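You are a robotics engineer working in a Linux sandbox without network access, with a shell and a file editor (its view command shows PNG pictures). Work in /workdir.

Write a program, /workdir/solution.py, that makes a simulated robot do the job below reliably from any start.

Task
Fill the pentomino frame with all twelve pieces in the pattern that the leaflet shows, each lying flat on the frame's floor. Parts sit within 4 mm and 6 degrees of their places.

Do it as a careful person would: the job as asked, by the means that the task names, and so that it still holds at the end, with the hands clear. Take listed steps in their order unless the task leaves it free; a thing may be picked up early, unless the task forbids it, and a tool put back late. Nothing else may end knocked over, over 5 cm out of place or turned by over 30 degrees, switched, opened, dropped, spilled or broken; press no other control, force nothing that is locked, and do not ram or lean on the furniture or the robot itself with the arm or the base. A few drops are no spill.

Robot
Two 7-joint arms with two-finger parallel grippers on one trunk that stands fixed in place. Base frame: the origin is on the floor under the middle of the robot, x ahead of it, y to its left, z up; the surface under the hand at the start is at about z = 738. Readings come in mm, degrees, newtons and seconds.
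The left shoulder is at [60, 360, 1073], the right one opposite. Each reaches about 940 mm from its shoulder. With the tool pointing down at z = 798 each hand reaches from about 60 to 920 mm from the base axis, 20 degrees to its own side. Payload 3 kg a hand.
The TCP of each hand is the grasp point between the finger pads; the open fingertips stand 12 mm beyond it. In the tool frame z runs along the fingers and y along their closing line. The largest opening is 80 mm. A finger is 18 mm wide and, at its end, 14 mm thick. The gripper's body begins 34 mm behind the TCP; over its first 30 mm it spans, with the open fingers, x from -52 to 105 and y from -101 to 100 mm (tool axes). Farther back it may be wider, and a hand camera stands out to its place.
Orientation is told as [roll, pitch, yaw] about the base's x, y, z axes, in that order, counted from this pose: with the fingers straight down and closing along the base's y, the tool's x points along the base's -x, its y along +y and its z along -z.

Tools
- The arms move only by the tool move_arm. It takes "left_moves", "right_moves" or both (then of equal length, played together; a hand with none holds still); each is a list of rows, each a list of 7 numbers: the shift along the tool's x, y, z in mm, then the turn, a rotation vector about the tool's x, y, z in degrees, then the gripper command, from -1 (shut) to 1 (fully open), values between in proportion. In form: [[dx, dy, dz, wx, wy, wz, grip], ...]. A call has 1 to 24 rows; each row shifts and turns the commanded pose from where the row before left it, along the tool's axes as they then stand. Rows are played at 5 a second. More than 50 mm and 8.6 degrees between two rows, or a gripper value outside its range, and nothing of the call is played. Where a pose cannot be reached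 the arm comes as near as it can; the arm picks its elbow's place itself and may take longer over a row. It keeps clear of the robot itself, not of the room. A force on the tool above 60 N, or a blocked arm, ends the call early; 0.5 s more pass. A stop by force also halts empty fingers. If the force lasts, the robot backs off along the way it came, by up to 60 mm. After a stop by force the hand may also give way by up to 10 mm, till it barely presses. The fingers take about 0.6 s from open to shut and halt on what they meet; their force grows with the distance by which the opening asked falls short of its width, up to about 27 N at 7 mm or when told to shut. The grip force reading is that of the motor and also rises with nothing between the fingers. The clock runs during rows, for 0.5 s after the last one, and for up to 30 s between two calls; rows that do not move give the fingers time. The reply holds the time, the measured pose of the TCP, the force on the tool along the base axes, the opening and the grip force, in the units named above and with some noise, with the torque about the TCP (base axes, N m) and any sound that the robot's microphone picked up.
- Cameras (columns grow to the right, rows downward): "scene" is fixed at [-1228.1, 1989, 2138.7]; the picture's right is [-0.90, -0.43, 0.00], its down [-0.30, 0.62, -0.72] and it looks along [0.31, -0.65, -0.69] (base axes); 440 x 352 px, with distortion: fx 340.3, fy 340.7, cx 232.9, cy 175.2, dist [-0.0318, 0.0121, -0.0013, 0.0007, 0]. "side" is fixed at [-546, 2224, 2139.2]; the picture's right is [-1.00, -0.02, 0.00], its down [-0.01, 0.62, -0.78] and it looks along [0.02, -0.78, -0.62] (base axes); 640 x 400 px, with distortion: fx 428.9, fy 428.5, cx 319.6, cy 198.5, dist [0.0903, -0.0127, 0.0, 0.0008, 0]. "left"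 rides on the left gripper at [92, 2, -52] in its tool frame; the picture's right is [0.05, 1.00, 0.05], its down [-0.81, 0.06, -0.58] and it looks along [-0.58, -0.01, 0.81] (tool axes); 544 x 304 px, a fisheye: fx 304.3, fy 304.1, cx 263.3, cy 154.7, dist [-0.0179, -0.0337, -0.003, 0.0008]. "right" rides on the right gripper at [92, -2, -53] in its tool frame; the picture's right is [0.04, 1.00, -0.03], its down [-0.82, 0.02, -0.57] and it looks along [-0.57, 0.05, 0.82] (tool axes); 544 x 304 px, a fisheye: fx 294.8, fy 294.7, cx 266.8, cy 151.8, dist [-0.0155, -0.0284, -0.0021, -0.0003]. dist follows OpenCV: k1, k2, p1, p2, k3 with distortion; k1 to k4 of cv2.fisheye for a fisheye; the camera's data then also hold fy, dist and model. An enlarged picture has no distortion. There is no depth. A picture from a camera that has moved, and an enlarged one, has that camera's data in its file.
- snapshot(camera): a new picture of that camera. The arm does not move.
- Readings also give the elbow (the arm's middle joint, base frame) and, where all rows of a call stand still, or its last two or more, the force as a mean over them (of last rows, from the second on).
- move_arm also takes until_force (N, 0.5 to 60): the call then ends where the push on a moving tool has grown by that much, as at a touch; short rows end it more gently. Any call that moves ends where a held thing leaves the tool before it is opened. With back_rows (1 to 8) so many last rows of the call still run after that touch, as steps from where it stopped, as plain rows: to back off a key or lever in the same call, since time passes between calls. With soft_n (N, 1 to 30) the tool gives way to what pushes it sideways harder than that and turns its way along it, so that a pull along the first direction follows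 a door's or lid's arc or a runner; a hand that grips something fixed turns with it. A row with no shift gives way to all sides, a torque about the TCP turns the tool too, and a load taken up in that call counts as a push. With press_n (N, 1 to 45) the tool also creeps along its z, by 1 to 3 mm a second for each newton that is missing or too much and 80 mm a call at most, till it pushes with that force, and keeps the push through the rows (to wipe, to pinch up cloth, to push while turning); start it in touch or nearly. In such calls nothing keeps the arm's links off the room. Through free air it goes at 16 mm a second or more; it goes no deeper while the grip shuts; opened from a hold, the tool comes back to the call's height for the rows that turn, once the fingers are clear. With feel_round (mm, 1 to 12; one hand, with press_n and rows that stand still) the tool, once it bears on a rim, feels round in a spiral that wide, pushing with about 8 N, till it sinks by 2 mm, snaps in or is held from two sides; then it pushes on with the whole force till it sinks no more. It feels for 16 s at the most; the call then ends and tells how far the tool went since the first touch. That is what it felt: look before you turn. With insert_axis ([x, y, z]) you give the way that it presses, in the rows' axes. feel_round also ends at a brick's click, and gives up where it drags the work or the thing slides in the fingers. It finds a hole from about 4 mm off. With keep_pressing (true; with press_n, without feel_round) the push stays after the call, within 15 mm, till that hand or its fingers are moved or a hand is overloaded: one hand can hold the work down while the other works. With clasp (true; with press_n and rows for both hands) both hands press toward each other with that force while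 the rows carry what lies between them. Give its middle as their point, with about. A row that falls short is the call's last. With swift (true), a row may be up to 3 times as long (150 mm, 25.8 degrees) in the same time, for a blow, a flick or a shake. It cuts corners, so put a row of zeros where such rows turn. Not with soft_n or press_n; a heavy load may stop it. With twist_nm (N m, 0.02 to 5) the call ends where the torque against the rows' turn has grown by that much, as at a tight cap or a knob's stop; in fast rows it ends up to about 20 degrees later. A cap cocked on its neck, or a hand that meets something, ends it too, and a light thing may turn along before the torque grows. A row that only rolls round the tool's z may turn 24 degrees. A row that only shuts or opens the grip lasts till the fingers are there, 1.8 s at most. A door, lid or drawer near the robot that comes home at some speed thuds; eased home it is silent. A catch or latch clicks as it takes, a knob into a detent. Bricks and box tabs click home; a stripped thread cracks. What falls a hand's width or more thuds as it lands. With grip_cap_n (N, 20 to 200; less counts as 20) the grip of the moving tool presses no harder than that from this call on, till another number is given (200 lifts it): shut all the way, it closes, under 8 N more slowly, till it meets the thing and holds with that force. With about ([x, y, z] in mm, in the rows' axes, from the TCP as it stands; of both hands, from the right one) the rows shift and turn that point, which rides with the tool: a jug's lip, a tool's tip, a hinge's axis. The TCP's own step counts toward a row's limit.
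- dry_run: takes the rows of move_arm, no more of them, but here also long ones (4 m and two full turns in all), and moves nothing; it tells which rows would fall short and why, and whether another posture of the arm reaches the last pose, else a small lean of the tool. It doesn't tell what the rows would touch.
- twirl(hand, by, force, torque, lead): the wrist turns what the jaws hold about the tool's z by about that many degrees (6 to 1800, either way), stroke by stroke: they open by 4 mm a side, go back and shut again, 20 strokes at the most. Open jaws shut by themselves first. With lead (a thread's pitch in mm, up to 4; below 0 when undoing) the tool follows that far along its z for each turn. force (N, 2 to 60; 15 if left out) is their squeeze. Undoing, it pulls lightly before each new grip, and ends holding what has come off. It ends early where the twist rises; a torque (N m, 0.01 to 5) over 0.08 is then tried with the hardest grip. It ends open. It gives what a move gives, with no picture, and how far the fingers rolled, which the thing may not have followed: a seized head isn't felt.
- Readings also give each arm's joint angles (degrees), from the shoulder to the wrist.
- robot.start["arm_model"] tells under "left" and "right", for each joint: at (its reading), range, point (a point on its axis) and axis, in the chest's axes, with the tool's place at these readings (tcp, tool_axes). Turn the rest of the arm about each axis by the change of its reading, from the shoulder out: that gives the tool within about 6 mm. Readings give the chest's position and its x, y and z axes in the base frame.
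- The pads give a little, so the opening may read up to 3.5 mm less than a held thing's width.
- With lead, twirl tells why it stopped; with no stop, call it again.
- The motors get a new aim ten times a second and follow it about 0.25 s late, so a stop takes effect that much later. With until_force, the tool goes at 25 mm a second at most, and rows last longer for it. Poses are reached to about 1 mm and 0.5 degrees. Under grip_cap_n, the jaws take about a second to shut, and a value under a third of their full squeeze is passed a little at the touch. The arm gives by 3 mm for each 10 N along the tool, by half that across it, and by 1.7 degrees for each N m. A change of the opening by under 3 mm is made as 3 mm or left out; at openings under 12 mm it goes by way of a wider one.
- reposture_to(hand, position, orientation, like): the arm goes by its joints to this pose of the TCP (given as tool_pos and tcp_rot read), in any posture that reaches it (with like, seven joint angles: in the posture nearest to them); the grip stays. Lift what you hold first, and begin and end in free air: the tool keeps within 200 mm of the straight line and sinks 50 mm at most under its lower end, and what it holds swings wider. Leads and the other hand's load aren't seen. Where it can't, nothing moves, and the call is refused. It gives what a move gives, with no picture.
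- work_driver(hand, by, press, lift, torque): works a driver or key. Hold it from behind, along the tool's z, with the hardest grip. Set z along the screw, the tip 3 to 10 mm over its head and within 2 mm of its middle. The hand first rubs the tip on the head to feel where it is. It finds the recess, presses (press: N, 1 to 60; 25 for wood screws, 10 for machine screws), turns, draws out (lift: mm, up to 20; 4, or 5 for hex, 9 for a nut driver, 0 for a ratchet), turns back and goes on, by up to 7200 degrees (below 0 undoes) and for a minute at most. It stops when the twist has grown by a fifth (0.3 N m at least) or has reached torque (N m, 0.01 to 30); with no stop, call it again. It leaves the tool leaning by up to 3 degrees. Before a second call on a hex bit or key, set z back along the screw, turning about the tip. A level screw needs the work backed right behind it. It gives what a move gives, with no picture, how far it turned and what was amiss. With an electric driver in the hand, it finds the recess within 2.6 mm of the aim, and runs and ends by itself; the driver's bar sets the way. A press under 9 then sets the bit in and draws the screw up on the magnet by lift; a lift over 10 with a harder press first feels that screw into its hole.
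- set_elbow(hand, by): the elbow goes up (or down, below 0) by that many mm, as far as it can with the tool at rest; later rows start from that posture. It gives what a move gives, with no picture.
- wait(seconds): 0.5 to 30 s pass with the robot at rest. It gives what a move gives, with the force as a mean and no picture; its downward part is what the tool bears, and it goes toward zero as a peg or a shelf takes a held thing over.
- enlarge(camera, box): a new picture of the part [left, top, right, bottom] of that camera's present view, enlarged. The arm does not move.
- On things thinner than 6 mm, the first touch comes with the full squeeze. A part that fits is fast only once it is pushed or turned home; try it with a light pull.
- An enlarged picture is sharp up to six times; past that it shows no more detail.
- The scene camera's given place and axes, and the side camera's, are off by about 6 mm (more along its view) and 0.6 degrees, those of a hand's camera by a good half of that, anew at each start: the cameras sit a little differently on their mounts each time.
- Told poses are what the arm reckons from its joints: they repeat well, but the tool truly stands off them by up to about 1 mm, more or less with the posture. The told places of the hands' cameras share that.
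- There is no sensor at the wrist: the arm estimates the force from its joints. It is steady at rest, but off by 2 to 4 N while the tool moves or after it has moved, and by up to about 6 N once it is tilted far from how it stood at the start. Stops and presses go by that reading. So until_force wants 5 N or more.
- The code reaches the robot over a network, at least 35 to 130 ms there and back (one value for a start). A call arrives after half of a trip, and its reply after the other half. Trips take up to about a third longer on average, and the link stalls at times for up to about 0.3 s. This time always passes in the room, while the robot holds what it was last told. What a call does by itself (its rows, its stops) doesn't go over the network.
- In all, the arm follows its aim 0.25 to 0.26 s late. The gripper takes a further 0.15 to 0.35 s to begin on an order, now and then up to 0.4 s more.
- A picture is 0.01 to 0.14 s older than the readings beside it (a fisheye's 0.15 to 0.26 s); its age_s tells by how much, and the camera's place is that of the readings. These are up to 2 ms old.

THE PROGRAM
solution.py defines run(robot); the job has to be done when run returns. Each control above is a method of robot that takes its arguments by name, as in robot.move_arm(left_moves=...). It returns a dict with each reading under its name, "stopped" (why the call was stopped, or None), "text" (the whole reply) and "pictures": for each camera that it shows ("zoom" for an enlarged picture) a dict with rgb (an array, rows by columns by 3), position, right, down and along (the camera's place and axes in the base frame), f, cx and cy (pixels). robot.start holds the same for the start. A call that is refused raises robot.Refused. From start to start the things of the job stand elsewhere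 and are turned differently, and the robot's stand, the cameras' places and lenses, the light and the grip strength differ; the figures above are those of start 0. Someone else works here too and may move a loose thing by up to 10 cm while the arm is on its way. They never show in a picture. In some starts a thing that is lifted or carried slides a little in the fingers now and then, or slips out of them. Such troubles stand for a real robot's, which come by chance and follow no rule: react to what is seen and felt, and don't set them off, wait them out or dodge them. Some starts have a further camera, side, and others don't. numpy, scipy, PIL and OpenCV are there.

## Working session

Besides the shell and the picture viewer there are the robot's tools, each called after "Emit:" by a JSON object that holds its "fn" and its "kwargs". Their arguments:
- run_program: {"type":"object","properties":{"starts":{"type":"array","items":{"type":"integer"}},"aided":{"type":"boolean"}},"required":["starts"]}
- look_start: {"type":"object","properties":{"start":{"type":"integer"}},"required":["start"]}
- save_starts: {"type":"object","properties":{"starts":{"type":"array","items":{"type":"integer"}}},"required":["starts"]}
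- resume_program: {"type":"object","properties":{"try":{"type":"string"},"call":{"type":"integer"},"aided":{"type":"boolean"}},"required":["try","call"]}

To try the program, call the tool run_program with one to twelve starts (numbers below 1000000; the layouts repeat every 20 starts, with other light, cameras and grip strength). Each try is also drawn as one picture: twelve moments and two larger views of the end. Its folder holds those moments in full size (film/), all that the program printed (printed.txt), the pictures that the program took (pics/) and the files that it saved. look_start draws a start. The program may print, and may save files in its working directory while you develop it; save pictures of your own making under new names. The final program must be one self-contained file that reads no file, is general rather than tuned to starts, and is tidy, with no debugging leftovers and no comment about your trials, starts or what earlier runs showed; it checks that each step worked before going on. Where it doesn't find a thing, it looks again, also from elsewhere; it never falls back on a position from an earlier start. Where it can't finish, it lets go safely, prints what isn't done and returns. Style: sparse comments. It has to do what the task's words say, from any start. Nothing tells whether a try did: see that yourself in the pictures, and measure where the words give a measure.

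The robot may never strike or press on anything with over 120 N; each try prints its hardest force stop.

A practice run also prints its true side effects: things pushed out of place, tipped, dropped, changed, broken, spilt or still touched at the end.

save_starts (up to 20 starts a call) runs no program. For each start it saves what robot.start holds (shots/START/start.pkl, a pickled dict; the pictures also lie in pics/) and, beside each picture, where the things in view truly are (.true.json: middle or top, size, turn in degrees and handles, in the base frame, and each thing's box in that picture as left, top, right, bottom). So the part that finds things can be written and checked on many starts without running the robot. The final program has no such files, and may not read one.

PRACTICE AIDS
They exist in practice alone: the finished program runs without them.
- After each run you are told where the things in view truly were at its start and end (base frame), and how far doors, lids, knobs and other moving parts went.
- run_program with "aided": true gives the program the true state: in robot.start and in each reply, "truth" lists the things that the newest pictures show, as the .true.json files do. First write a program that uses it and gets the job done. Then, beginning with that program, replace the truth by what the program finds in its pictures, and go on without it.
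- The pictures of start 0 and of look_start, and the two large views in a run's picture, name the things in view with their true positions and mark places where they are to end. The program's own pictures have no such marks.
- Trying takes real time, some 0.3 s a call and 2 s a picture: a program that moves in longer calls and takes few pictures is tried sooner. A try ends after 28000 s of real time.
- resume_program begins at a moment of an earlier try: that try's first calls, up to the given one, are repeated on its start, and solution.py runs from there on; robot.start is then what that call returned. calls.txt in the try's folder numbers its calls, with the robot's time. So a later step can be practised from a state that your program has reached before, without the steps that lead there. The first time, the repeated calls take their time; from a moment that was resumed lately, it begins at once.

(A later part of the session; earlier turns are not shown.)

```bash
cd /workdir && cat src/a_geom.py src/b_model.py src/c_vision.py
```

```text
"""Fills the pentomino frame in the pattern and order that the leaflet shows."""
import contextlib
import itertools

import cv2
import numpy as np
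from scipy.ndimage import gaussian_filter1d
from scipy.optimize import least_squares, linear_sum_assignment, linprog
from scipy.spatial.transform import Rotation

UP = np.array([0.0, 0.0, 1.0])
FINGERS_DOWN = np.diag([-1.0, 1.0, -1.0])


# Poses are 4 x 4 matrices in mm; angles are in degrees.

def pose(rotation=None, position=(0, 0, 0)):
    result = np.eye(4)
    if rotation is not None:
        result[:3, :3] = rotation
    result[:3, 3] = position
    return result


def inverse(t):
    return pose(t[:3, :3].T, -t[:3, :3].T @ t[:3, 3])


def apply(t, points):
    return np.asarray(points, float) @ t[:3, :3].T + t[:3, 3]


def turn(vector):
    return Rotation.from_rotvec(vector, degrees=True).as_matrix()


def turn_of(rotation):
    return Rotation.from_matrix(rotation[:3, :3]).as_rotvec(degrees=True)


def yawed(angle):
    return turn([0, 0, angle])


def yaw_of(t):
    return np.degrees(np.arctan2(t[1, 0], t[0, 0]))


def angle_between(a, b):
    return np.degrees(np.arccos(np.clip(unit(a) @ unit(b), -1, 1)))


def wrapped(angle):
    return (angle + 180) % 360 - 180


def unit(v):
    return v / (np.linalg.norm(v, axis=-1, keepdims=True) + 1e-12)


def shifted(t, by):
    return pose(t[:3, :3], t[:3, 3] + by)


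def alike(a, b, distance, angle):
    off = inverse(a) @ b
    return np.linalg.norm(off[:3, 3]) < distance and np.linalg.norm(turn_of(off)) < angle


def levelled(place, height):
    return pose(yawed(yaw_of(place)), [place[0, 3], place[1, 3], height])


def tool_rotation(yaw, pitch=0.0):
    return yawed(yaw) @ turn([0, pitch, 0]) @ FINGERS_DOWN


# Proportions of the puzzle, in cells. The size of a cell is measured by the cameras.
COLUMNS, ROWS = 10, 6
GAP = 0.03
PLAY = 0.03
WALL = 0.6
WALL_TOP = 1.1
FLOOR = 0.6
BEVEL = 0.048
BOARD_HALF = np.array([21.0, 8.5])
BOARD_MIDDLE = np.array([0.0, 3.73])
BOARD_HEIGHT = 0.7

SHAPES = {
    "F": ".## ##. .#.", "I": "#####", "L": "#### #...", "N": ".### ##..",
    "P": "### ##.", "T": "### .#. .#.", "U": "#.# ###", "V": "### ..# ..#",
    "W": ".## ##. #..", "X": ".#. ### .#.", "Y": "#### .#..", "Z": "##. .#. .##",
}
SIDES = ((1, 0), (0, 1), (-1, 0), (0, -1))
CUBE_TURNS = np.rint(Rotation.create_group("O").as_matrix())


def rays_blocked(points, eye, boxes):
    """Tells for each point whether one of the boxes lies between it and the eye."""
    way = eye - points
    rate = 1.0 / np.where(np.abs(way) < 1e-9, 1e-9, way)
    blocked = np.zeros(rate.shape[:-1], bool)
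    for low, high in boxes:
        a, b = (low - points) * rate, (high - points) * rate
        enter, leave = np.minimum(a, b).max(-1), np.maximum(a, b).min(-1)
        blocked |= (enter < leave) & (leave > 0) & (enter < 1)
    return blocked


def box_distance(points, boxes):
    """Signed distance from each point to the nearest box."""
    beyond = np.maximum(boxes[:, 0] - points[..., None, :], points[..., None, :] - boxes[:, 1])
    outside = np.linalg.norm(np.maximum(beyond, 0), axis=-1)
    return (outside + np.minimum(beyond.max(-1), 0)).min(-1)


def box_points(low, high, spacing):
    axes = [np.linspace(a, b, int(np.ceil((b - a) / spacing)) + 1) for a, b in zip(low, high)]
    return np.array(list(itertools.product(*axes)))


def finger_boxes(width):
    """What the gripper hides from its own camera, in tool axes."""
    half = width / 2
    boxes = [[[-36, -110, -120], [36, 110, -38]]]
    for low, high in (([-10, half - 1, -12], [10, half + 15.5, 13]),
                      ([-12, half + 1, -24], [12, half + 28, -4]),
                      ([-15, half + 8, -60], [15, half + 60, -14])):
        boxes += [[low, high], [[low[0], -high[1], low[2]], [high[0], -low[1], high[2]]]]
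    return np.array(boxes, float)


class Body:
    """A rigid thing: solid boxes, and points along its edges with the normals of both faces."""

    def __init__(self, boxes, points, first, second, bevel, trust):
        self.boxes = np.array(boxes, float)
        self.points, self.first, self.second = points, first, second
        self.bevel, self.trust = bevel, trust
        self.corners = np.vstack([box_points(low, high, 1e6) for low, high in self.boxes])

    def edges_seen(self, eye):
        """Where the rounded edges appear from the eye, which are in sight, and their faces' slant."""
        sight = unit(eye - self.points)
        a, b = (sight * self.first).sum(-1), (sight * self.second).sum(-1)
        both = self.first + self.second
        grazing = np.abs(b)[..., None] * self.first + np.abs(a)[..., None] * self.second
        outward = unit(np.where((a * b < 0)[..., None], grazing, both + self.second))
        points = self.points + self.bevel * (outward - both)
        seen = (np.maximum(a, b) > 0.02) & ~rays_blocked(self.points + 0.2 * both, eye, self.boxes)
        return points, seen, a, b


def sampled(edges, spacing):
    rows = []
    for start, end, first, second, trust in edges:
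        start, end = np.array(start, float), np.array(end, float)
        count = max(1, round(np.linalg.norm(end - start) / spacing))
        for share in (np.arange(count) + 0.5) / count:
            rows.append([*(start + share * (end - start)), *first, *second, trust])
    rows = np.array(rows, float)
    return rows[:, :3], rows[:, 3:6], rows[:, 6:9], rows[:, 9]


def piece_body(cells, size, per_cell=6):
    """The body of a piece, with its origin at its centre of mass."""
    middle = np.mean(cells, axis=0)
    half, up = size * (1 - GAP) / 2, UP * size / 2
    boxes, edges = [], []
    for x, y in cells:
        centre = np.array([x - middle[0], y - middle[1], 0]) * size
        reach = [size / 2 if (x + dx, y + dy) in cells else half for dx, dy in SIDES]
        boxes.append([centre - [reach[2], reach[3], size / 2], centre + [reach[0], reach[1], size / 2]])
        for dx, dy in SIDES:
            if (x + dx, y + dy) in cells:
                continue
            out, along = np.array([dx, dy, 0]), np.array([-dy, dx, 0])
            start, end = centre + (out - along) * half, centre + (out + along) * half
            edges += [(start + up, end + up, UP, out, 1), (start - up, end - up, -UP, out, 1)]
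            if (x - dy, y + dx) not in cells:
                edges.append((end - up, end + up, out, along, 1))
    points, first, second, trust = sampled(edges, size / per_cell)
    return Body(boxes, points, first, second, BEVEL * size, trust)


def frame_body(size):
    """The frame, with its origin under its middle, x along the columns and y along the rows."""
    inner = (np.array([COLUMNS / 2, ROWS / 2, 0]) + [PLAY, PLAY, 0]) * size
    outer = inner + np.array([WALL, WALL, 0]) * size
    top, floor = UP * WALL_TOP * size, UP * FLOOR * size
    boxes, edges = [[-outer, outer + floor]], []
    for dx, dy in SIDES:
        out, along = np.array([dx, dy, 0]), np.array([-dy, dx, 0])
        ends = np.array([out * inner - along * outer, (out + along) * outer + top])
        boxes.append([ends.min(0), ends.max(0)])
        edges += [((out - along) * outer + top, (out + along) * outer + top, UP, out, 1),
                  ((out - along) * inner + top, (out + along) * inner + top, UP, -out, 1),
                  ((out - along) * inner + floor, (out + along) * inner + floor, UP, -out, 0.1)]
    points, first, second, trust = sampled(edges, size / 5)
    return Body(boxes, points, first, second, 0.0, trust)


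def camera_pose(picture):
    u, _, v = np.linalg.svd(np.array([picture["right"], picture["down"], picture["along"]]).T)
    return pose(u @ v, picture["position"])


class View:
    """An enlarged, hence undistorted, picture from a hand's camera."""

    def __init__(self, picture, tool, width, correction):
        self.rgb = np.asarray(picture["rgb"], np.float32)[..., :3]
        self.focal = picture["f"]
        self.centre = np.array([picture["cx"], picture["cy"]]) - 0.25
        self.told = camera_pose(picture)
        self.camera = self.told @ correction
        self.tool = tool
        self.fingers = finger_boxes(width)
        self.carried = []
        self.board = None

    @property
    def eye(self):
        return self.camera[:3, 3]

    def project(self, points):
        local = apply(inverse(self.camera), points)
        return self.focal * local[..., :2] / np.maximum(local[..., 2:], 1.0) + self.centre

    def rays(self, pixels):
        flat = (np.asarray(pixels) - self.centre) / self.focal
        return np.concatenate([flat, np.ones_like(flat[..., :1])], -1) @ self.camera[:3, :3].T

    def pixels_per_mm(self, point):
        return self.focal / max(apply(inverse(self.camera), point)[2], 20.0)

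    def colours(self, pixels):
        grid = np.clip(pixels, -1e4, 1e4).astype(np.float32).reshape(len(pixels), -1, 2)
        found = cv2.remap(self.rgb, grid, None, cv2.INTER_LINEAR, borderMode=cv2.BORDER_REPLICATE)
        return found.reshape(*pixels.shape[:-1], 3)

    def shows(self, points, others=()):
        pixels = self.project(points)
        inside = ((pixels > 3) & (pixels < np.array(self.rgb.shape[1::-1]) - 4)).all(-1)
        for place, boxes in ((self.tool, self.fingers), *self.carried, *others):
            back = inverse(place)
            inside &= ~rays_blocked(apply(back, points), apply(back, self.eye), boxes)
        return inside


def tones(rgb):
    """Log brightness and two log colour ratios, weighted so that hue counts more than shade."""
    r, g, b = np.moveaxis(np.log(np.asarray(rgb, np.float32) + 14), -1, 0)
    return np.stack([(r + g + b) / 3, 1.3 * (r - g), 0.65 * (r + g) - 1.3 * b], -1)


def edge_marks(view, body, place, reach, others):
    """Searches the picture across each visible edge point; gives the three best steps of each."""
    points, seen, a, b = body.edges_seen(apply(inverse(place), view.eye))
    below = body.points + 0.1 * body.second - 2.5 * body.first * (a * b > 0)[:, None]
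    seen &= view.shows(apply(place, points), others) & view.shows(apply(place, below), others)
    if seen.sum() < 4:
        return None
    slant = np.minimum(a, b)[seen]
    points, world = points[seen], apply(place, points[seen])
    pixels = view.project(world)
    along = unit(view.project(world + np.cross(body.first, body.second)[seen] @ place[:3, :3].T) - pixels)
    across = along[:, ::-1] * [1, -1]
    span = max(2.0, reach * view.pixels_per_mm(world.mean(0)))
    steps = np.arange(-np.ceil(span) - 2, np.ceil(span) + 2.1, 0.5)
    grid = (pixels[:, None, None] + steps[:, None, None] * across[:, None, None]
            + np.linspace(-2, 2, 5)[:, None] * along[:, None, None])
    profile = view.colours(grid).mean(2)
    slope = 2 * gaussian_filter1d(profile, 1.4, axis=1, order=1)
    slope -= 0.5 * slope.mean(-1, keepdims=True)
    steep = np.linalg.norm(slope, axis=-1)
    left, middle, right = steep[:, :-2], steep[:, 1:-1], steep[:, 2:]
    contrast = middle / (profile[:, 1:-1].mean(-1) + 25)
    peak = (middle > left) & (middle >= right) & (np.abs(steps[1:-1]) <= span)
    offset = steps[1:-1] + 0.25 * (left - right) / np.minimum(left - 2 * middle + right, -1e-6)
    strength = peak * contrast ** 2 / (contrast ** 2 + 0.015 ** 2)
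    strength *= np.minimum(1, 1.6 * contrast / ((contrast * peak).max(1, keepdims=True) + 1e-9))
    best = np.argsort(-strength, axis=1)[:, :3]
    return {
        "view": view, "points": points, "across": across,
        "lines": (pixels * across).sum(1)[:, None] + np.take_along_axis(offset * peak, best, 1),
        "strength": np.take_along_axis(strength, best, 1),
        "trust": body.trust[seen] * np.where(slant < -0.02, 1.0, 0.25), "span": span,
    }


class Fit:
    def __init__(self, place, support=0.0, count=0):
        self.place, self.support, self.count = place, support, count


def by_support(fit):
    return fit.support


def fit_edges(views, body, guess, reaches, freedom=(20, 20, 20, 30, 30, 30), others=()):
    """Moves a body until its edges lie on those of the pictures.

    freedom is the expected error of the guess along and about the body's axes.
    """
    place, stiffness = guess, 1.0 / np.square(freedom, dtype=float)
    for reach in reaches:
        marks = [m for m in (edge_marks(v, body, place, reach, others) for v in views) if m]
        if not marks:
            return Fit(guess)
        for narrowing in (0.7, 0.5, 0.35, 0.25):
            moved = inverse(guess) @ place
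            normal, pull = np.diag(stiffness), -stiffness * np.r_[moved[:3, 3], turn_of(moved)]
            supported = total = 0.0
            for m in marks:
                view = m["view"]
                to_camera = inverse(view.camera) @ place
                local = apply(to_camera, m["points"])
                depth = np.maximum(local[:, 2:], 10.0)
                flat = (local[:, :2] / depth * m["across"]).sum(1)
                misses = m["lines"] - (view.focal * flat + m["across"] @ view.centre)[:, None]
                weights = m["strength"] / (1 + (misses / max(1.0, narrowing * m["span"])) ** 2) ** 2
                choice = weights.argmax(1)[:, None]
                miss, weight, strength = (np.take_along_axis(x, choice, 1)[:, 0]
                                          for x in (misses, weights, m["strength"]))
                by_shift = (view.focal / depth * np.c_[m["across"], -flat]) @ to_camera[:3, :3]
                slopes = np.c_[by_shift, np.radians(np.cross(m["points"], by_shift))]
                weighted = slopes.T * weight * m["trust"] / max(1.0, 0.25 * m["span"]) ** 2
                normal += weighted @ slopes
                pull += weighted @ miss
                tolerance = 0.8 + 0.25 * view.focal / depth[:, 0]
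                supported += (m["trust"] * strength * (np.abs(miss) < tolerance)).sum()
                total += m["trust"].sum()
            step = np.linalg.solve(normal, pull)
            place = place @ pose(turn(step[3:]), step[:3])
    return Fit(place, supported / total, total)
```

```bash
cd /workdir && cat src/d_find.py src/f_pieces.py
```

```text
class Chart:
    """A picture redrawn on a plane, with one map of edge strength for each direction."""

    DIRECTIONS = 12

    def __init__(self, view, plane, half, step, others=()):
        self.view, self.plane, self.step = view, plane, step
        self.half = np.ceil(np.asarray(half) / step).astype(int)
        xs, ys = (np.arange(-n, n + 1) * step for n in self.half)
        self.world = apply(plane, np.stack(np.meshgrid(xs, ys, [0.0]), -1)[:, :, 0])
        self.valid = view.shows(self.world, others)
        self.rgb = np.mean([view.colours(view.project(self.world + plane[:3, :2] @ nudge * step / 3))
                            for nudge in np.array(SIDES)], axis=0)
        self.tones = tones(self.rgb)
        gx, gy = (cv2.Scharr(self.tones, cv2.CV_32F, *d, scale=1 / 32) for d in ((1, 0), (0, 1)))
        xx, yy, xy = (gx * gx).sum(-1), (gy * gy).sum(-1), (gx * gy).sum(-1)
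        strength = (xx + yy) / (xx + yy + 0.06 ** 2)
        facing = np.arctan2(2 * xy, xx - yy) / 2
        self.maps = []
        for k in range(self.DIRECTIONS):
            aligned = strength * np.sin(facing - k * np.pi / self.DIRECTIONS) ** 8
            aligned = np.where(self.valid, aligned, 0.3).astype(np.float32)
            self.maps.append(cv2.GaussianBlur(aligned, (0, 0), 0.7))

    def marks(self, points, directions, weights):
        """Template entries (map, column, row, weight) for edge points given in the plane's axes."""
        kinds = np.rint(np.arctan2(directions[:, 1], directions[:, 0]) / np.pi * self.DIRECTIONS)
        return self.spots(points, kinds.astype(int) % self.DIRECTIONS, weights)

    def spots(self, points, kinds, weights):
        columns, rows = np.rint(points[:, :2] / self.step).astype(int).T.tolist()
        kinds, weights = (np.broadcast_to(x, len(points)).tolist() for x in (kinds, weights))
        return list(zip(kinds, columns, rows, weights))

    def match(self, templates, extra=(), within=None):
        """The best score, its place and the template's number, for each template; best first."""
        margin = max(max(abs(m[1]), abs(m[2])) for template in templates for m in template)
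        maps = [np.pad(m, margin) for m in (*self.maps, *extra)]
        left, top = (0, 0) if within is None else np.maximum(self.half - round(within / self.step), 0)
        height, width = self.valid.shape[0] - 2 * top, self.valid.shape[1] - 2 * left
        found = []
        for number, template in enumerate(templates):
            score = np.zeros((height, width), np.float32)
            for kind, column, row, weight in template:
                x, y = margin + left + column, margin + top + row
                cv2.scaleAdd(maps[kind][y:y + height, x:x + width], weight, score, score)
            _, best, _, (x, y) = cv2.minMaxLoc(score)
            found.append((best, self.world[top + y, left + x], number))
        return sorted(found, key=lambda item: -item[0])


def find_frame(view, size, guess, half, yaws):
    """The frame as one picture shows it on a chart round a guess, supposing cells of the given size."""
    body, top = frame_body(size), UP * WALL_TOP * size
    chart = Chart(view, pose(None, guess[:3, 3] + top), half, max(half) / 100)
    rim = np.flatnonzero(body.trust == 1)[::3]
    points, directions = body.points[rim], np.cross(body.first, body.second)[rim]
    choices = list(itertools.product([yawed(yaw_of(guess) + yaw) for yaw in yaws], np.arange(0.9, 1.11, 0.02)))
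    templates = [chart.marks(scale * points @ r.T, directions @ r.T, 1 / len(rim)) for r, scale in choices]
    best = Fit(guess)
    for _, point, number in chart.match(templates)[:20]:
        if best.support < 0.95:
            rotation, scale = choices[number]
            start = pose(rotation, view.eye + (point - view.eye) / scale - top)
            best = max(best, fit_edges([view], body, start, (5, 3, 2, 1), (20, 20, 20, 0.2, 0.2, 5)), key=by_support)
    return fit_edges([view], body, best.place, (1.5, 1, 1))


def calibrate(sightings, touches, size):
    """Finds each camera's mounting error, the frame's pose and the cell size.

    A sighting is (hand, the camera's told pose, the frame's pose in the camera for that size).
    A touch is a height at which the fingertips met the frame's floor.
    """
    hands = sorted({hand for hand, _, _ in sightings})
    first = sightings[0][1] @ sightings[0][2]

    def unpack(x):
        errors = {hand: pose(turn(e[3:]), e[:3]) for hand, e in zip(hands, x[5:].reshape(-1, 6))}
        return errors, pose(yawed(x[3]), x[:3]), size * x[4]

    def offsets(x):
        errors, frame, _ = unpack(x)
        return [inverse(frame) @ told @ errors[hand] @ pose(seen[:3, :3], seen[:3, 3] * x[4])
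                for hand, told, seen in sightings]

    def misses(x):
        return np.concatenate([(x[5:].reshape(-1, 6) / [4, 4, 4, 0.6, 0.6, 0.6]).ravel(), [(x[4] - 1) / 0.03],
                               (np.array(touches) - x[2] - FLOOR * size * x[4]) / 0.15,
                               *[np.r_[off[:3, 3] / 0.4, turn_of(off) / 0.1] for off in offsets(x)]])

    start = np.r_[first[:3, 3], yaw_of(first), 1.0, np.zeros(6 * len(hands))]
    best = least_squares(misses, start, loss="soft_l1", f_scale=2.0, x_scale="jac").x
    strays = [np.linalg.norm(off[:3, 3]) for off in offsets(best)]
    trace("strays", np.array(strays), quiet=max(strays) < 1.5)  #DEV
    if max(strays) > 2.5 and len(sightings) > 3:
        return calibrate([s for s, stray in zip(sightings, strays) if stray < max(strays)], touches, size)
    return unpack(best)


# A piece's tone against the grey board is about its printed tone less this.
PRINT_TO_BOARD = np.array([4.5, 0.08, 0.12])
SURE, LIKELY = 0.8, 0.62


class Piece:
    def __init__(self, name, cells, printed, size):
        self.name, self.cells, self.size = name, cells, size
        self.tone = printed - PRINT_TO_BOARD
        self.body = piece_body(cells, size)
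        self.sketch = piece_body(cells, size, 3)
        middle = np.mean(cells, axis=0)
        self.centres = np.c_[(cells - middle) * size, np.zeros(len(cells))]
        self.home = pose(None, np.r_[middle - [(COLUMNS - 1) / 2, (ROWS - 1) / 2], FLOOR + 0.5] * size)
        self.symmetries = [pose(r) for r in CUBE_TURNS
                           if (box_distance(self.centres @ r.T, self.body.boxes) < -0.45 * size).all()]
        self.place = None
        self.seat = None
        self.tries = 0

    def is_home(self):
        return self.seat is not None and alike(self.seat, self.home, 3.1, 4)

    def faces(self):
        """One rotation for each distinct side that can be up, the proper side first."""
        found = []
        for vector in ([0, 0, 0], [180, 0, 0], [90, 0, 0], [-90, 0, 0], [0, 90, 0], [0, -90, 0]):
            up = turn(vector)[2]
            if not any(np.allclose(r[2] @ s[:3, :3], up) for r in found for s in self.symmetries):
                found.append(turn(vector))
        return found

    def flips_needed(self, up):
        """How often the piece has to be tipped over once it has settled with this direction up."""
        axis = np.abs(up).argmax()
        side = np.sign(up[axis])
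        if any(twin[2, axis] == side for twin in self.symmetries):
            return 0
        if axis == 2:
            return 2
        heights = self.centres[:, axis] * side
        feet = self.centres[heights < heights.min() + 1, 1 - axis]
        return 1 if feet.min() < 0.35 * self.size and feet.max() > -0.35 * self.size else 3

    def top_faces(self, place):
        """The middles of the topmost cube faces, those nearest to the centre of mass first."""
        axis = np.abs(place[2, :3]).argmax()
        up = np.eye(3)[axis] * np.sign(place[2, axis])
        top = self.centres[self.centres @ up > (self.centres @ up).max() - 1]
        return apply(place, sorted(top, key=np.linalg.norm) + up * self.size / 2)

    def beside(self, side):
        """The cells that border on the piece's home on one side; they may lie outside the frame."""
        return {(x + side[0], y + side[1]) for x, y in self.cells} - set(self.cells)

    def nearest_twin(self, place, rotation):
        """Of the poses that look the same as place, the one turned most like rotation."""
        return max((place @ s for s in self.symmetries), key=lambda t: np.trace(rotation.T @ t[:3, :3]))

    def top_spots(self, rotation):
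        """Points on the cube faces that look upward."""
        axis = np.abs(rotation[2]).argmax()
        spread = np.roll(box_points([0.51, -0.28, -0.28], [0.51, 0.28, 0.28], 1), axis, axis=1)
        spots = self.centres[:, None] + spread * np.sign(rotation[2, axis]) * self.size
        return spots.reshape(-1, 3)

    def likeness(self, shades, board):
        off = (shades - board - self.tone) / np.array([0.45, 0.3, 0.36]) / (0.75 + 0.4 * np.linalg.norm(self.tone[1:]))
        return np.exp(-0.5 * (off ** 2).sum(-1)).astype(np.float32)

    def colour_map(self, chart):
        return np.where(chart.valid, self.likeness(chart.tones, chart.view.board), np.float32(0.15))

    def template(self, chart, rotation, eye):
        """How the piece looks on a level chart through its top; eye is relative to the piece."""
        def charted(points):
            points = points @ rotation.T
            return eye + (points - eye) * (self.size / 2 - eye[2]) / (points[:, 2:] - eye[2])

        body, own_eye = self.sketch, rotation.T @ eye
        points, seen, a, b = body.edges_seen(own_eye)
        weights = np.where(a * b < 0, 1.0, 0.4)[seen]
        flat = charted(points[seen])
        along = charted((points + np.cross(body.first, body.second))[seen]) - flat
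        inside, outside = self.top_spots(rotation), (points + 4 * (body.first + body.second))[seen][::2]
        inside, outside = (p[~rays_blocked(own_eye + (p - own_eye) * depth, own_eye, body.boxes)]
                           for p, depth in ((inside, 1), (outside, 2)))
        return (chart.marks(flat, along, weights / weights.sum())
                + chart.spots(charted(inside), Chart.DIRECTIONS, 0.6 / max(len(inside), 1))
                + chart.spots(charted(outside), Chart.DIRECTIONS, -0.35 / max(len(outside), 1)))


def fit_piece(views, piece, guess, reaches, freedom=(20, 20, 20, 30, 30, 30), others=()):
    """Fits a piece's edges, and marks the fit down unless its top is of the piece's one colour."""
    fit = fit_edges(views, piece.body, guess, reaches, freedom, others)
    spots = apply(fit.place, piece.top_spots(fit.place[:3, :3]))
    patch = box_points([-1.5, -1.5, 0], [1.5, 1.5, 0], 1)
    shades = np.vstack([tones(view.colours(view.project(spots[:, None] + patch)).mean(1))
                        [view.shows(spots, [(fit.place, piece.body.boxes), *others])] for view in views])
    if len(shades) < 3 or fit.count < 8:
        return Fit(fit.place)
    usual = np.median(shades, axis=0)
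    strays = np.linalg.norm((shades - usual) * [0.7, 1, 1], axis=1) > 0.2 + 0.12 * np.linalg.norm(usual[1:])
    # From near by the edges tell enough, and a sheen on the varnish should not count for much.
    weight = 0.3 if np.linalg.norm(fit.place[:3, 3] - views[0].eye) < 250 else 1.0
    fit.support *= (1 - weight * strays.mean()) * min(1.0, 0.35 + 4 * piece.likeness(usual, views[0].board))
    return fit


def distinct(found, apart, limit):
    kept = []
    for item in found:
        if all(np.linalg.norm(item[1] - other[1]) > apart for other in kept):
            kept.append(item)
    return kept[:limit]


def spot_piece(chart, piece, faces):
    """Likely places on a chart, as (score, point, pose), from the piece's outline seen from above."""
    rotations = [yawed(yaw) @ face for face in faces for yaw in np.arange(0, 360, 7.5)]
    templates = [piece.template(chart, r, 1e4 * UP) for r in rotations]
    return [(score, point, pose(rotations[number], point - UP * piece.size / 2))
            for score, point, number in distinct(chart.match(templates, [piece.colour_map(chart)]), 40, 2)]


def pose_near(view, piece, point, faces, others=()):
    """The best fit of a piece that lies near a point, level or leaning."""
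    chart = Chart(view, pose(None, point), (80, 80), 2.0, others)
    middle = point - UP * piece.size / 2
    leans = [np.eye(3)] + [turn(yawed(way) @ [lean, 0, 0]) for lean, step in ((17, 60), (33, 40))
                           for way in range(0, 360, step)]
    colour = piece.colour_map(chart)

    def ranked(rotations):
        found = chart.match([piece.template(chart, r, view.eye - middle) for r in rotations], [colour], 28)
        return [pose(rotations[number], spot - UP * piece.size / 2) for _, spot, number in found]

    level = ranked([yawed(yaw) @ face for face in faces for yaw in range(0, 360, 8)])
    guesses = ranked([lean @ guess[:3, :3] for guess in level[:10 + 4 * len(faces)] for lean in leans])
    fits = [fit_piece([view], piece, guess, (4, 3, 2, 1.2, 0.8), others=others) for guess in guesses[:6]]
    return max(fits, key=by_support)


def slid_poses(view, piece):
    """Likely poses of a level piece that has been pushed aside a little."""
    chart = Chart(view, pose(None, piece.place[:3, 3] + UP * piece.size / 2), (85, 85), 2.0)
    rotations = [yawed(yaw) @ piece.place[:3, :3] for yaw in range(-28, 29, 4)]
    templates = [piece.template(chart, r, view.eye - piece.place[:3, 3]) for r in rotations]
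    return [pose(rotations[number], spot - UP * piece.size / 2)
            for _, spot, number in chart.match(templates, [piece.colour_map(chart)], 34)[:4]]


def find_piece(charts, piece, any_side=False, others=()):
    """The best fit of a piece anywhere on the charts, and the view that gave it."""
    faces = piece.faces() if any_side else piece.faces()[:1]
    spots = [(*spot, chart.view) for chart in charts for spot in spot_piece(chart, piece, faces)]
    spots.sort(key=lambda spot: -spot[0])
    best = (Fit(None), None)
    for _, point, guess, view in spots[:3]:
        fit = fit_piece([view], piece, guess, (4, 3, 2, 1.2, 0.8), others=others)
        if fit.support < SURE + 0.05:
            fit = max(fit, pose_near(view, piece, point, faces, others), key=by_support)
        best = max(best, (fit, view), key=lambda found: found[0].support)
        if fit.support > SURE:
            break
    return best


def board_tone(view, frame, size):
    """The tone of the grey board in a picture, which tells the light and the camera's cast."""
    points = box_points(np.r_[BOARD_MIDDLE - BOARD_HALF + 1, 0], np.r_[BOARD_MIDDLE + BOARD_HALF - 1, 0], 0.7)
    points = apply(frame, size * points[(np.abs(points[:, :2]) > PLAN_IN_CELLS / 2 + 1).any(1)])
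    points = points[view.shows(points)]
    if len(points) < 25:
        return None
    return np.median(tones(view.colours(view.project(points))), axis=0)
```

```bash
cd /workdir && cat src/g_arm.py src/h_grasp.py
```

```text
FINGERTIP = 12.0
FULL_OPENING = 80.0
FOLDED_JOINTS = [0, -35, 0, 105, 0, 110, 0]


class Setback(Exception):
    """A step did not work; the piece is looked for and tried again."""


def finger_points(width):
    half = width / 2
    one = np.vstack([box_points([-9, half, -4], [9, half + 14, FINGERTIP], 8),
                     box_points([-10, half + 4, -20], [10, half + 28, -20], 12),
                     box_points([-12, half + 14, -32], [12, half + 44, -32], 15)])
    return np.vstack([one, one * [1, -1, 1]])


# The gripper's body, its camera and the wrist, in tool axes.
HAND_POINTS = np.vstack([box_points([-45, -101, -34], [45, 101, -34], 19),
                         box_points([-52, -103, -95], [52, 103, -55], 55),
                         box_points([66, -24, -34], [106, 24, -34], 16),
                         box_points([120, -24, -90], [120, 24, -55], 18),
                         box_points([-55, -55, -270], [55, 55, -130], 70)])


def hand_points(width):
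    return np.vstack([finger_points(width), HAND_POINTS])


SHUT_HAND = hand_points(0)


def lean_and_yaw(tool):
    """Splits the tool's rotation into a lean off the vertical and a yaw."""
    back = -tool[:3, 2]
    lean = unit(np.cross(UP, back)) * angle_between(UP, back)
    return lean, yaw_of(turn(-lean) @ tool[:3, :3] @ FINGERS_DOWN)


def fingertips_at(point, rotation):
    """The tool's pose at which the lowest edge of the shut fingers lies on a point."""
    edge = [-9 * np.sign(round(rotation[2, 0], 1)), 0, FINGERTIP]
    return pose(rotation, point - rotation @ edge)


def lean_of(tool):
    return angle_between(UP, -tool[:3, 2])


class Arm:
    def __init__(self, robot, hand):
        self.robot, self.hand = robot, hand
        self.side = 1 if hand == "left" else -1
        self.read(robot.start)
        self.aim = self.tool
        self.opening = FULL_OPENING
        self.lens = robot.start["pictures"][hand]
        self.mount = inverse(self.tool) @ camera_pose(self.lens)
        self.correction = np.eye(4)
        self.board = None
        self.out_of_reach = []
        self.keep_above = 0.0
        model = robot.start["arm_model"][hand]
        joints = np.array(model["point"])
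        self.shoulder = joints[0] + robot.start["chest position"]
        self.folded = pose(tool_rotation(0), self.shoulder + [307, 0, 308])
        self.upper_arm, self.forearm = np.linalg.norm(joints[[3, 5]] - joints[[0, 3]], axis=1)
        self.crook = np.arccos(abs(unit(joints[5] - joints[3]) @ model["axis"][4]))
        wrist = np.array(model["tool_axes"]) @ (joints[5] - model["tcp"])
        self.wrist_back, self.wrist_aside = abs(wrist[2]), np.hypot(wrist[0], wrist[1])
        self.roll_middle = self.side * np.mean(model["range"][6])
        self.roll_half = np.ptp(model["range"][6]) / 2

    def read(self, reply):
        rotation = Rotation.from_euler("xyz", reply[self.hand + "_tcp_rot"], degrees=True).as_matrix()
        self.tool = pose(rotation @ FINGERS_DOWN, reply[self.hand + "_tool_pos"])
        self.width = reply[self.hand + "_width"]
        self.elbow = np.array(reply[self.hand + "_elbow"])
        self.twist = abs(reply[self.hand + "_joint angles"][2])

    def outward(self, position):
        way = position - self.shoulder
        return np.degrees(np.arctan2(way[1], way[0]))

    def easy_yaw(self, position):
        """The yaw at which the last joint stands in the middle of its range."""
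        return self.outward(position) + self.roll_middle

    def posture(self, tool):
        """With the elbow up: the wrist from the shoulder, the wrist's link, and how far it is bent."""
        axis = tool[:3, 2]
        forearm = flange = tool[:3, 3] - self.wrist_back * axis - self.shoulder
        bend = 90.0
        for _ in range(3):
            link = unit(forearm - (forearm @ axis) * axis)
            wrist = flange - self.wrist_aside * link
            length, out = np.linalg.norm(wrist), unit(wrist * [1, 1, 0])
            spread = (self.forearm ** 2 + length ** 2 - self.upper_arm ** 2) / (2 * self.forearm * length)
            slope = np.arcsin(-wrist[2] / length) + np.arccos(min(spread, 1)) + self.crook
            forearm = np.cos(slope) * out - np.sin(slope) * UP
            bend = min(bend, np.degrees(np.arcsin(-axis @ (np.sin(slope) * out + np.cos(slope) * UP))))
        return wrist, link, bend

    def spare(self, tool):
        """How much stretch (mm), roll and bend of the wrist (degrees) the arm has left at a pose.

        A wrist that is nearly straight can lean the tool sideways only by swinging the elbow out.
        """
        wrist, link, bend = self.posture(tool)
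        sideways = np.degrees(np.arcsin(abs(tool[:3, 2] @ unit(np.cross(UP, wrist)))))
        upright = wrapped(lean_and_yaw(tool)[1] - self.easy_yaw(tool[:3, 3]))
        roll = -np.degrees(np.arctan2(link @ tool[:3, 1], -link @ tool[:3, 0])) - self.roll_middle
        roll = max(abs(upright), abs(upright + wrapped(roll - upright)))
        stretch = self.upper_arm + self.forearm - np.linalg.norm(wrist)
        return stretch, self.roll_half - roll - 0.3 * sideways, bend - sideways * min(0.4, stretch / 300)

    def underside(self, tool):
        """The height of the wrist's housing, which comes low when the tool leans far."""
        wrist, link, _ = self.posture(tool)
        return self.shoulder[2] + wrist[2] - 130 * abs(np.cross(tool[:3, 2], link)[2]) - 55

    def reaches(self, tool, margin=8):
        stretch, roll, bend = self.spare(tool)
        return (stretch > margin and roll > 14 and bend > 4 and self.underside(tool) > self.keep_above
                and not any(alike(tool, failed, 45, 15) for failed in self.out_of_reach))

    def raise_elbow(self):
        """Brings the elbow back over the arm, away from the room, if it has drifted aside."""
        if abs(unit(np.cross(UP, self.posture(self.tool)[0])) @ (self.elbow - self.shoulder)) > 55:
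            before = self.elbow  #DEV
            with contextlib.suppress(self.robot.Refused):
                self.read(self.robot.set_elbow(hand=self.hand, by=200))
            trace("elbow", self.hand, before, self.elbow, unit(np.cross(UP, self.posture(self.tool)[0])) @ (self.elbow - self.shoulder), offset(inverse(self.aim) @ self.tool))  #DEV

    def fold(self):
        """Folds the arm up high by its joints, which also undoes their drift."""
        try:
            self.read(self.robot.reposture_to(hand=self.hand, position=self.folded[:3, 3].tolist(),
                                              orientation=[0, 0, 0], like=FOLDED_JOINTS))
            self.aim = self.folded if alike(self.folded, self.tool, 3, 1.5) else self.tool
        except self.robot.Refused:
            for goal in self.way(self.aim, self.folded, 45)[::-6][::-1]:
                self.raise_elbow()
                self.move(goal)
        trace("fold", self.hand, self.twist, self.elbow, quiet=self.twist < 5)  #DEV

    def way(self, start, goal, step):
        """Poses from start to goal that roll the wrist the way its range allows."""
        ends = []
        for tool in (start, goal):
            (lean, yaw), easy = lean_and_yaw(tool), self.easy_yaw(tool[:3, 3])
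            ends.append(np.r_[tool[:3, 3], lean, easy + wrapped(yaw - easy)])
        change = ends[1] - ends[0]
        if abs(change[6]) > 340:
            change[6] = wrapped(change[6])
        count = int(max(np.linalg.norm(change[:3]) / step, np.linalg.norm(change[3:]) / 7.5)) + 1
        while True:
            states = ends[0] + np.linspace(0, 1, count + 1)[:, None] * change
            poses = [pose(turn(s[3:6]) @ tool_rotation(s[6]), s[:3]) for s in states]
            if all(np.linalg.norm(turn_of(inverse(a) @ b)) < 8.4 for a, b in zip(poses, poses[1:])):
                return poses[1:]
            count += 1

    def move(self, *goals, step=45.0, rest=0, **options):
        """Goes through the goals and then rests some rows. Returns why it stopped early, if so."""
        poses = [self.aim]
        for goal in goals:
            poses += self.way(poses[-1], goal, step)
        poses += [poses[-1]] * rest
        grip = 2 * self.opening / FULL_OPENING - 1
        changes = [inverse(a) @ b for a, b in zip(poses, poses[1:])]
        rows = [np.round([*c[:3, 3], *turn_of(c), grip], 4).tolist() for c in changes]
        first = 0
        while first < len(rows):
            leaning = [angle_between(poses[first][:3, 2], p[:3, 2]) > 21 for p in poses[first + 1:first + 25]]
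            last = first + [*leaning, True].index(True)
            if first:
                self.raise_elbow()
            try:
                reply = self.robot.move_arm(**{self.hand + "_moves": rows[first:last]}, **options)
            except self.robot.Refused as refusal:
                self.aim = self.tool
                return f"the move was refused ({refusal})"
            self.read(reply)
            if reply["stopped"]:
                self.aim = self.tool
                return reply["stopped"]
            first = last
        length = np.linalg.norm((poses[-1] - poses[0])[:3, 3])
        if not alike(poses[-1], self.tool, 4 + 0.008 * length, 2.5):
            self.aim = self.tool
            return "the arm fell short of its pose"
        # The commanded pose is not reported, so the estimate of it follows the readings.
        off = inverse(poses[-1]) @ self.tool
        self.aim = poses[-1] @ pose(turn(0.15 * turn_of(off)), min(0.15 + length / 700, 0.8) * off[:3, 3])
        return None

    def go(self, *goals, **options):
        stopped = self.move(*goals, **options)
        if stopped:
            raise Setback(stopped)

    def set_fingers(self, opening):
        opening = float(np.clip(opening, 0, FULL_OPENING))
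        self.opening = opening
        for _ in range(3):
            before = self.width
            self.move(rest=1)
            if abs(self.width - opening) < 1.5 or abs(self.width - before) < 0.3:
                break

    def facing(self, point, distance, yaw, pitch, above_middle):
        """The tool's pose at which its camera sees a point so many degrees above the picture's middle."""
        rotation = tool_rotation(yaw, pitch)
        seen = apply(self.mount, turn([above_middle, 0, 0]) @ UP * distance)
        return pose(rotation, point - rotation @ seen)

    def view(self, points=None):
        """An enlarged picture of the given points, or of the middle of the camera's field."""
        lens = self.lens
        height, width = np.shape(lens["rgb"])[:2]
        low, high = np.array([0.13 * width, 0]), np.array([0.87 * width, height])
        if points is not None:
            local = apply(inverse(self.tool @ self.mount @ self.correction), points)
            local[:, 2] = np.maximum(local[:, 2], 1.0)
            matrix = np.array([[lens["f"], 0, lens["cx"]], [0, lens["f"], lens["cy"]], [0, 0, 1.0]])
            pixels = cv2.fisheye.distortPoints((local[:, :2] / local[:, 2:])[None], matrix,
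                                               np.array(lens["dist"], float))[0]
            first = np.clip(pixels.min(0) - 8, low, high - 70)
            low, high = first, np.clip(pixels.max(0) + 8, first + 70, high)
        reply = self.robot.enlarge(camera=self.hand, box=[int(v) for v in (*low, *high)])
        picture = reply["pictures"]["zoom"]
        return View(picture, camera_pose(picture) @ inverse(self.mount), self.width, self.correction)


# Only the top of a piece is pinched, so that the fingers stay above its neighbours in the frame.
PINCH_DEPTH = 6.0
FIRM_DEPTH = 11.0


class Grasp:
    def __init__(self, on_piece, width, off_centre):
        self.on_piece, self.width, self.off_centre = on_piece, width, off_centre


class Hold:
    """A piece in the fingers. in_hand is its pose in tool axes; it may hang lower by slack."""

    def __init__(self, arm, piece, in_hand):
        self.arm, self.piece, self.in_hand = arm, piece, in_hand
        self.width, self.slack = arm.width, 0.0

    def place(self):
        return self.arm.tool @ self.in_hand

    def tool_for(self, place, height=0.0):
        return shifted(place, height * UP) @ inverse(self.in_hand)

    def depth(self):
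        """How far the fingertips reach below the piece's top."""
        tips = apply(inverse(self.in_hand), [[-9, 0, FINGERTIP], [9, 0, FINGERTIP]])
        return self.piece.size / 2 - tips[:, 2].min()


def grasps_of(piece, place, depth, swings=(0,)):
    """Tool poses, in the piece's axes, at which both pads bear on opposite faces of its top layer."""
    size = piece.size
    found = []
    for axes in CUBE_TURNS:
        if (place[:3, :3] @ axes)[2, 2] > -0.6:
            continue
        cells = piece.centres @ axes
        top = cells[cells[:, 2] < cells[:, 2].min() + 1]
        lanes = np.unique(np.round(top[:, 0], 3))
        for x in (lanes[:, None] + [-2.5, 0, 2.5, size / 2]).ravel():
            near = top[np.abs(top[:, 0] - x) < size / 2 + 11]
            ends = near[:, 1].min(), near[:, 1].max()
            covered = np.clip(size / 2 + 9 - np.abs(near[:, 0] - x), 0, 18)
            bearing = min(covered[np.abs(near[:, 1] - end) < 1].sum() for end in ends)
            width = ends[1] - ends[0] + size * (1 - GAP)
            if bearing < 15 or width > FULL_OPENING - 12:
                continue
            pivot = pose(axes) @ pose(None, [x, np.mean(ends), top[0, 2] - size / 2 + depth - 6])
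            for swing in swings:
                tool = pivot @ pose(turn([0, swing, 0])) @ pose(None, [0, 0, 6 - FINGERTIP])
                fingers = apply(tool, np.vstack([finger_points(width + 4), hand_points(width + 16)]))
                if box_distance(fingers, piece.body.boxes).min() > 1.2:
                    found.append(Grasp(tool, width, np.hypot(x, np.mean(ends))))
    return found


def clearance(points, solids, enough=12.0):
    """The least distance from the points to any of the solids, given as (pose, boxes)."""
    least = enough
    for place, boxes in solids:
        local = apply(inverse(place), points)
        near = ((local > boxes[:, 0].min(0) - enough) & (local < boxes[:, 1].max(0) + enough)).all(1)
        if near.any():
            least = min(least, box_distance(local[near], boxes).min())
    return least


PITCHES = np.arange(-54, 55, 2.0)
UP_AT_PITCH = np.array([tool_rotation(0, pitch)[2] for pitch in PITCHES])


def layings(piece, in_hand, width):
    """The tool's pitches at which a piece can be laid on a level top, as (cost, pitch), best first."""
    lowest = (apply(in_hand, piece.body.corners) @ UP_AT_PITCH.T).min(0)
    free = (hand_points(width + 12) @ UP_AT_PITCH.T).min(0) > lowest + 2.5
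    found = []
    for pitch, up in zip(PITCHES[free], UP_AT_PITCH[free] @ in_hand[:3, :3]):
        flips, tilt = piece.flips_needed(up), np.degrees(np.arccos(min(np.abs(up).max(), 1)))
        found.append((150 * (flips if tilt < (10 if flips == 1 else 30) else 3) + 2 * tilt, pitch))
    return sorted(found)


def side_gaps(piece, seat, solids, shifts=np.zeros(3)):
    """The gaps at the ends of each side of a piece at seat, or at each of some shifts from it."""
    rim = piece.body.points[piece.body.first[:, 2] > 0.5].reshape(-1, 6, 3)
    rim = np.vstack([1.07 * rim[:, 0] - 0.07 * rim[:, -1], 1.07 * rim[:, -1] - 0.07 * rim[:, 0]])
    points = apply(seat, rim * [1, 1, 0]) + shifts[..., None, :]
    gaps = [box_distance(apply(inverse(place), points), boxes) for place, boxes in solids]
    return np.min([np.full(points.shape[:-1], 10.0), *gaps], axis=0)


def roomiest(piece, solids):
    """The pose near the piece's home at which it passes the solids most easily."""
    shifts = box_points([-6, -6, 0], [6, 6, 0], 0.5)
    room = np.minimum(side_gaps(piece, piece.home, solids, shifts).min(-1), 2.0)
    start = shifts[np.argmax(room - 0.02 * np.linalg.norm(shifts, axis=1))]

    def seat(x):
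        return piece.home @ pose(yawed(x[2]), [x[0], x[1], 0])

    def crowding(x):
        return np.r_[np.exp(-np.maximum(side_gaps(piece, seat(x), solids), -3) / 0.5), 0.015 * x * [1, 1, 6]]

    return seat(least_squares(crowding, start + 0.01, diff_step=1e-3).x)
```

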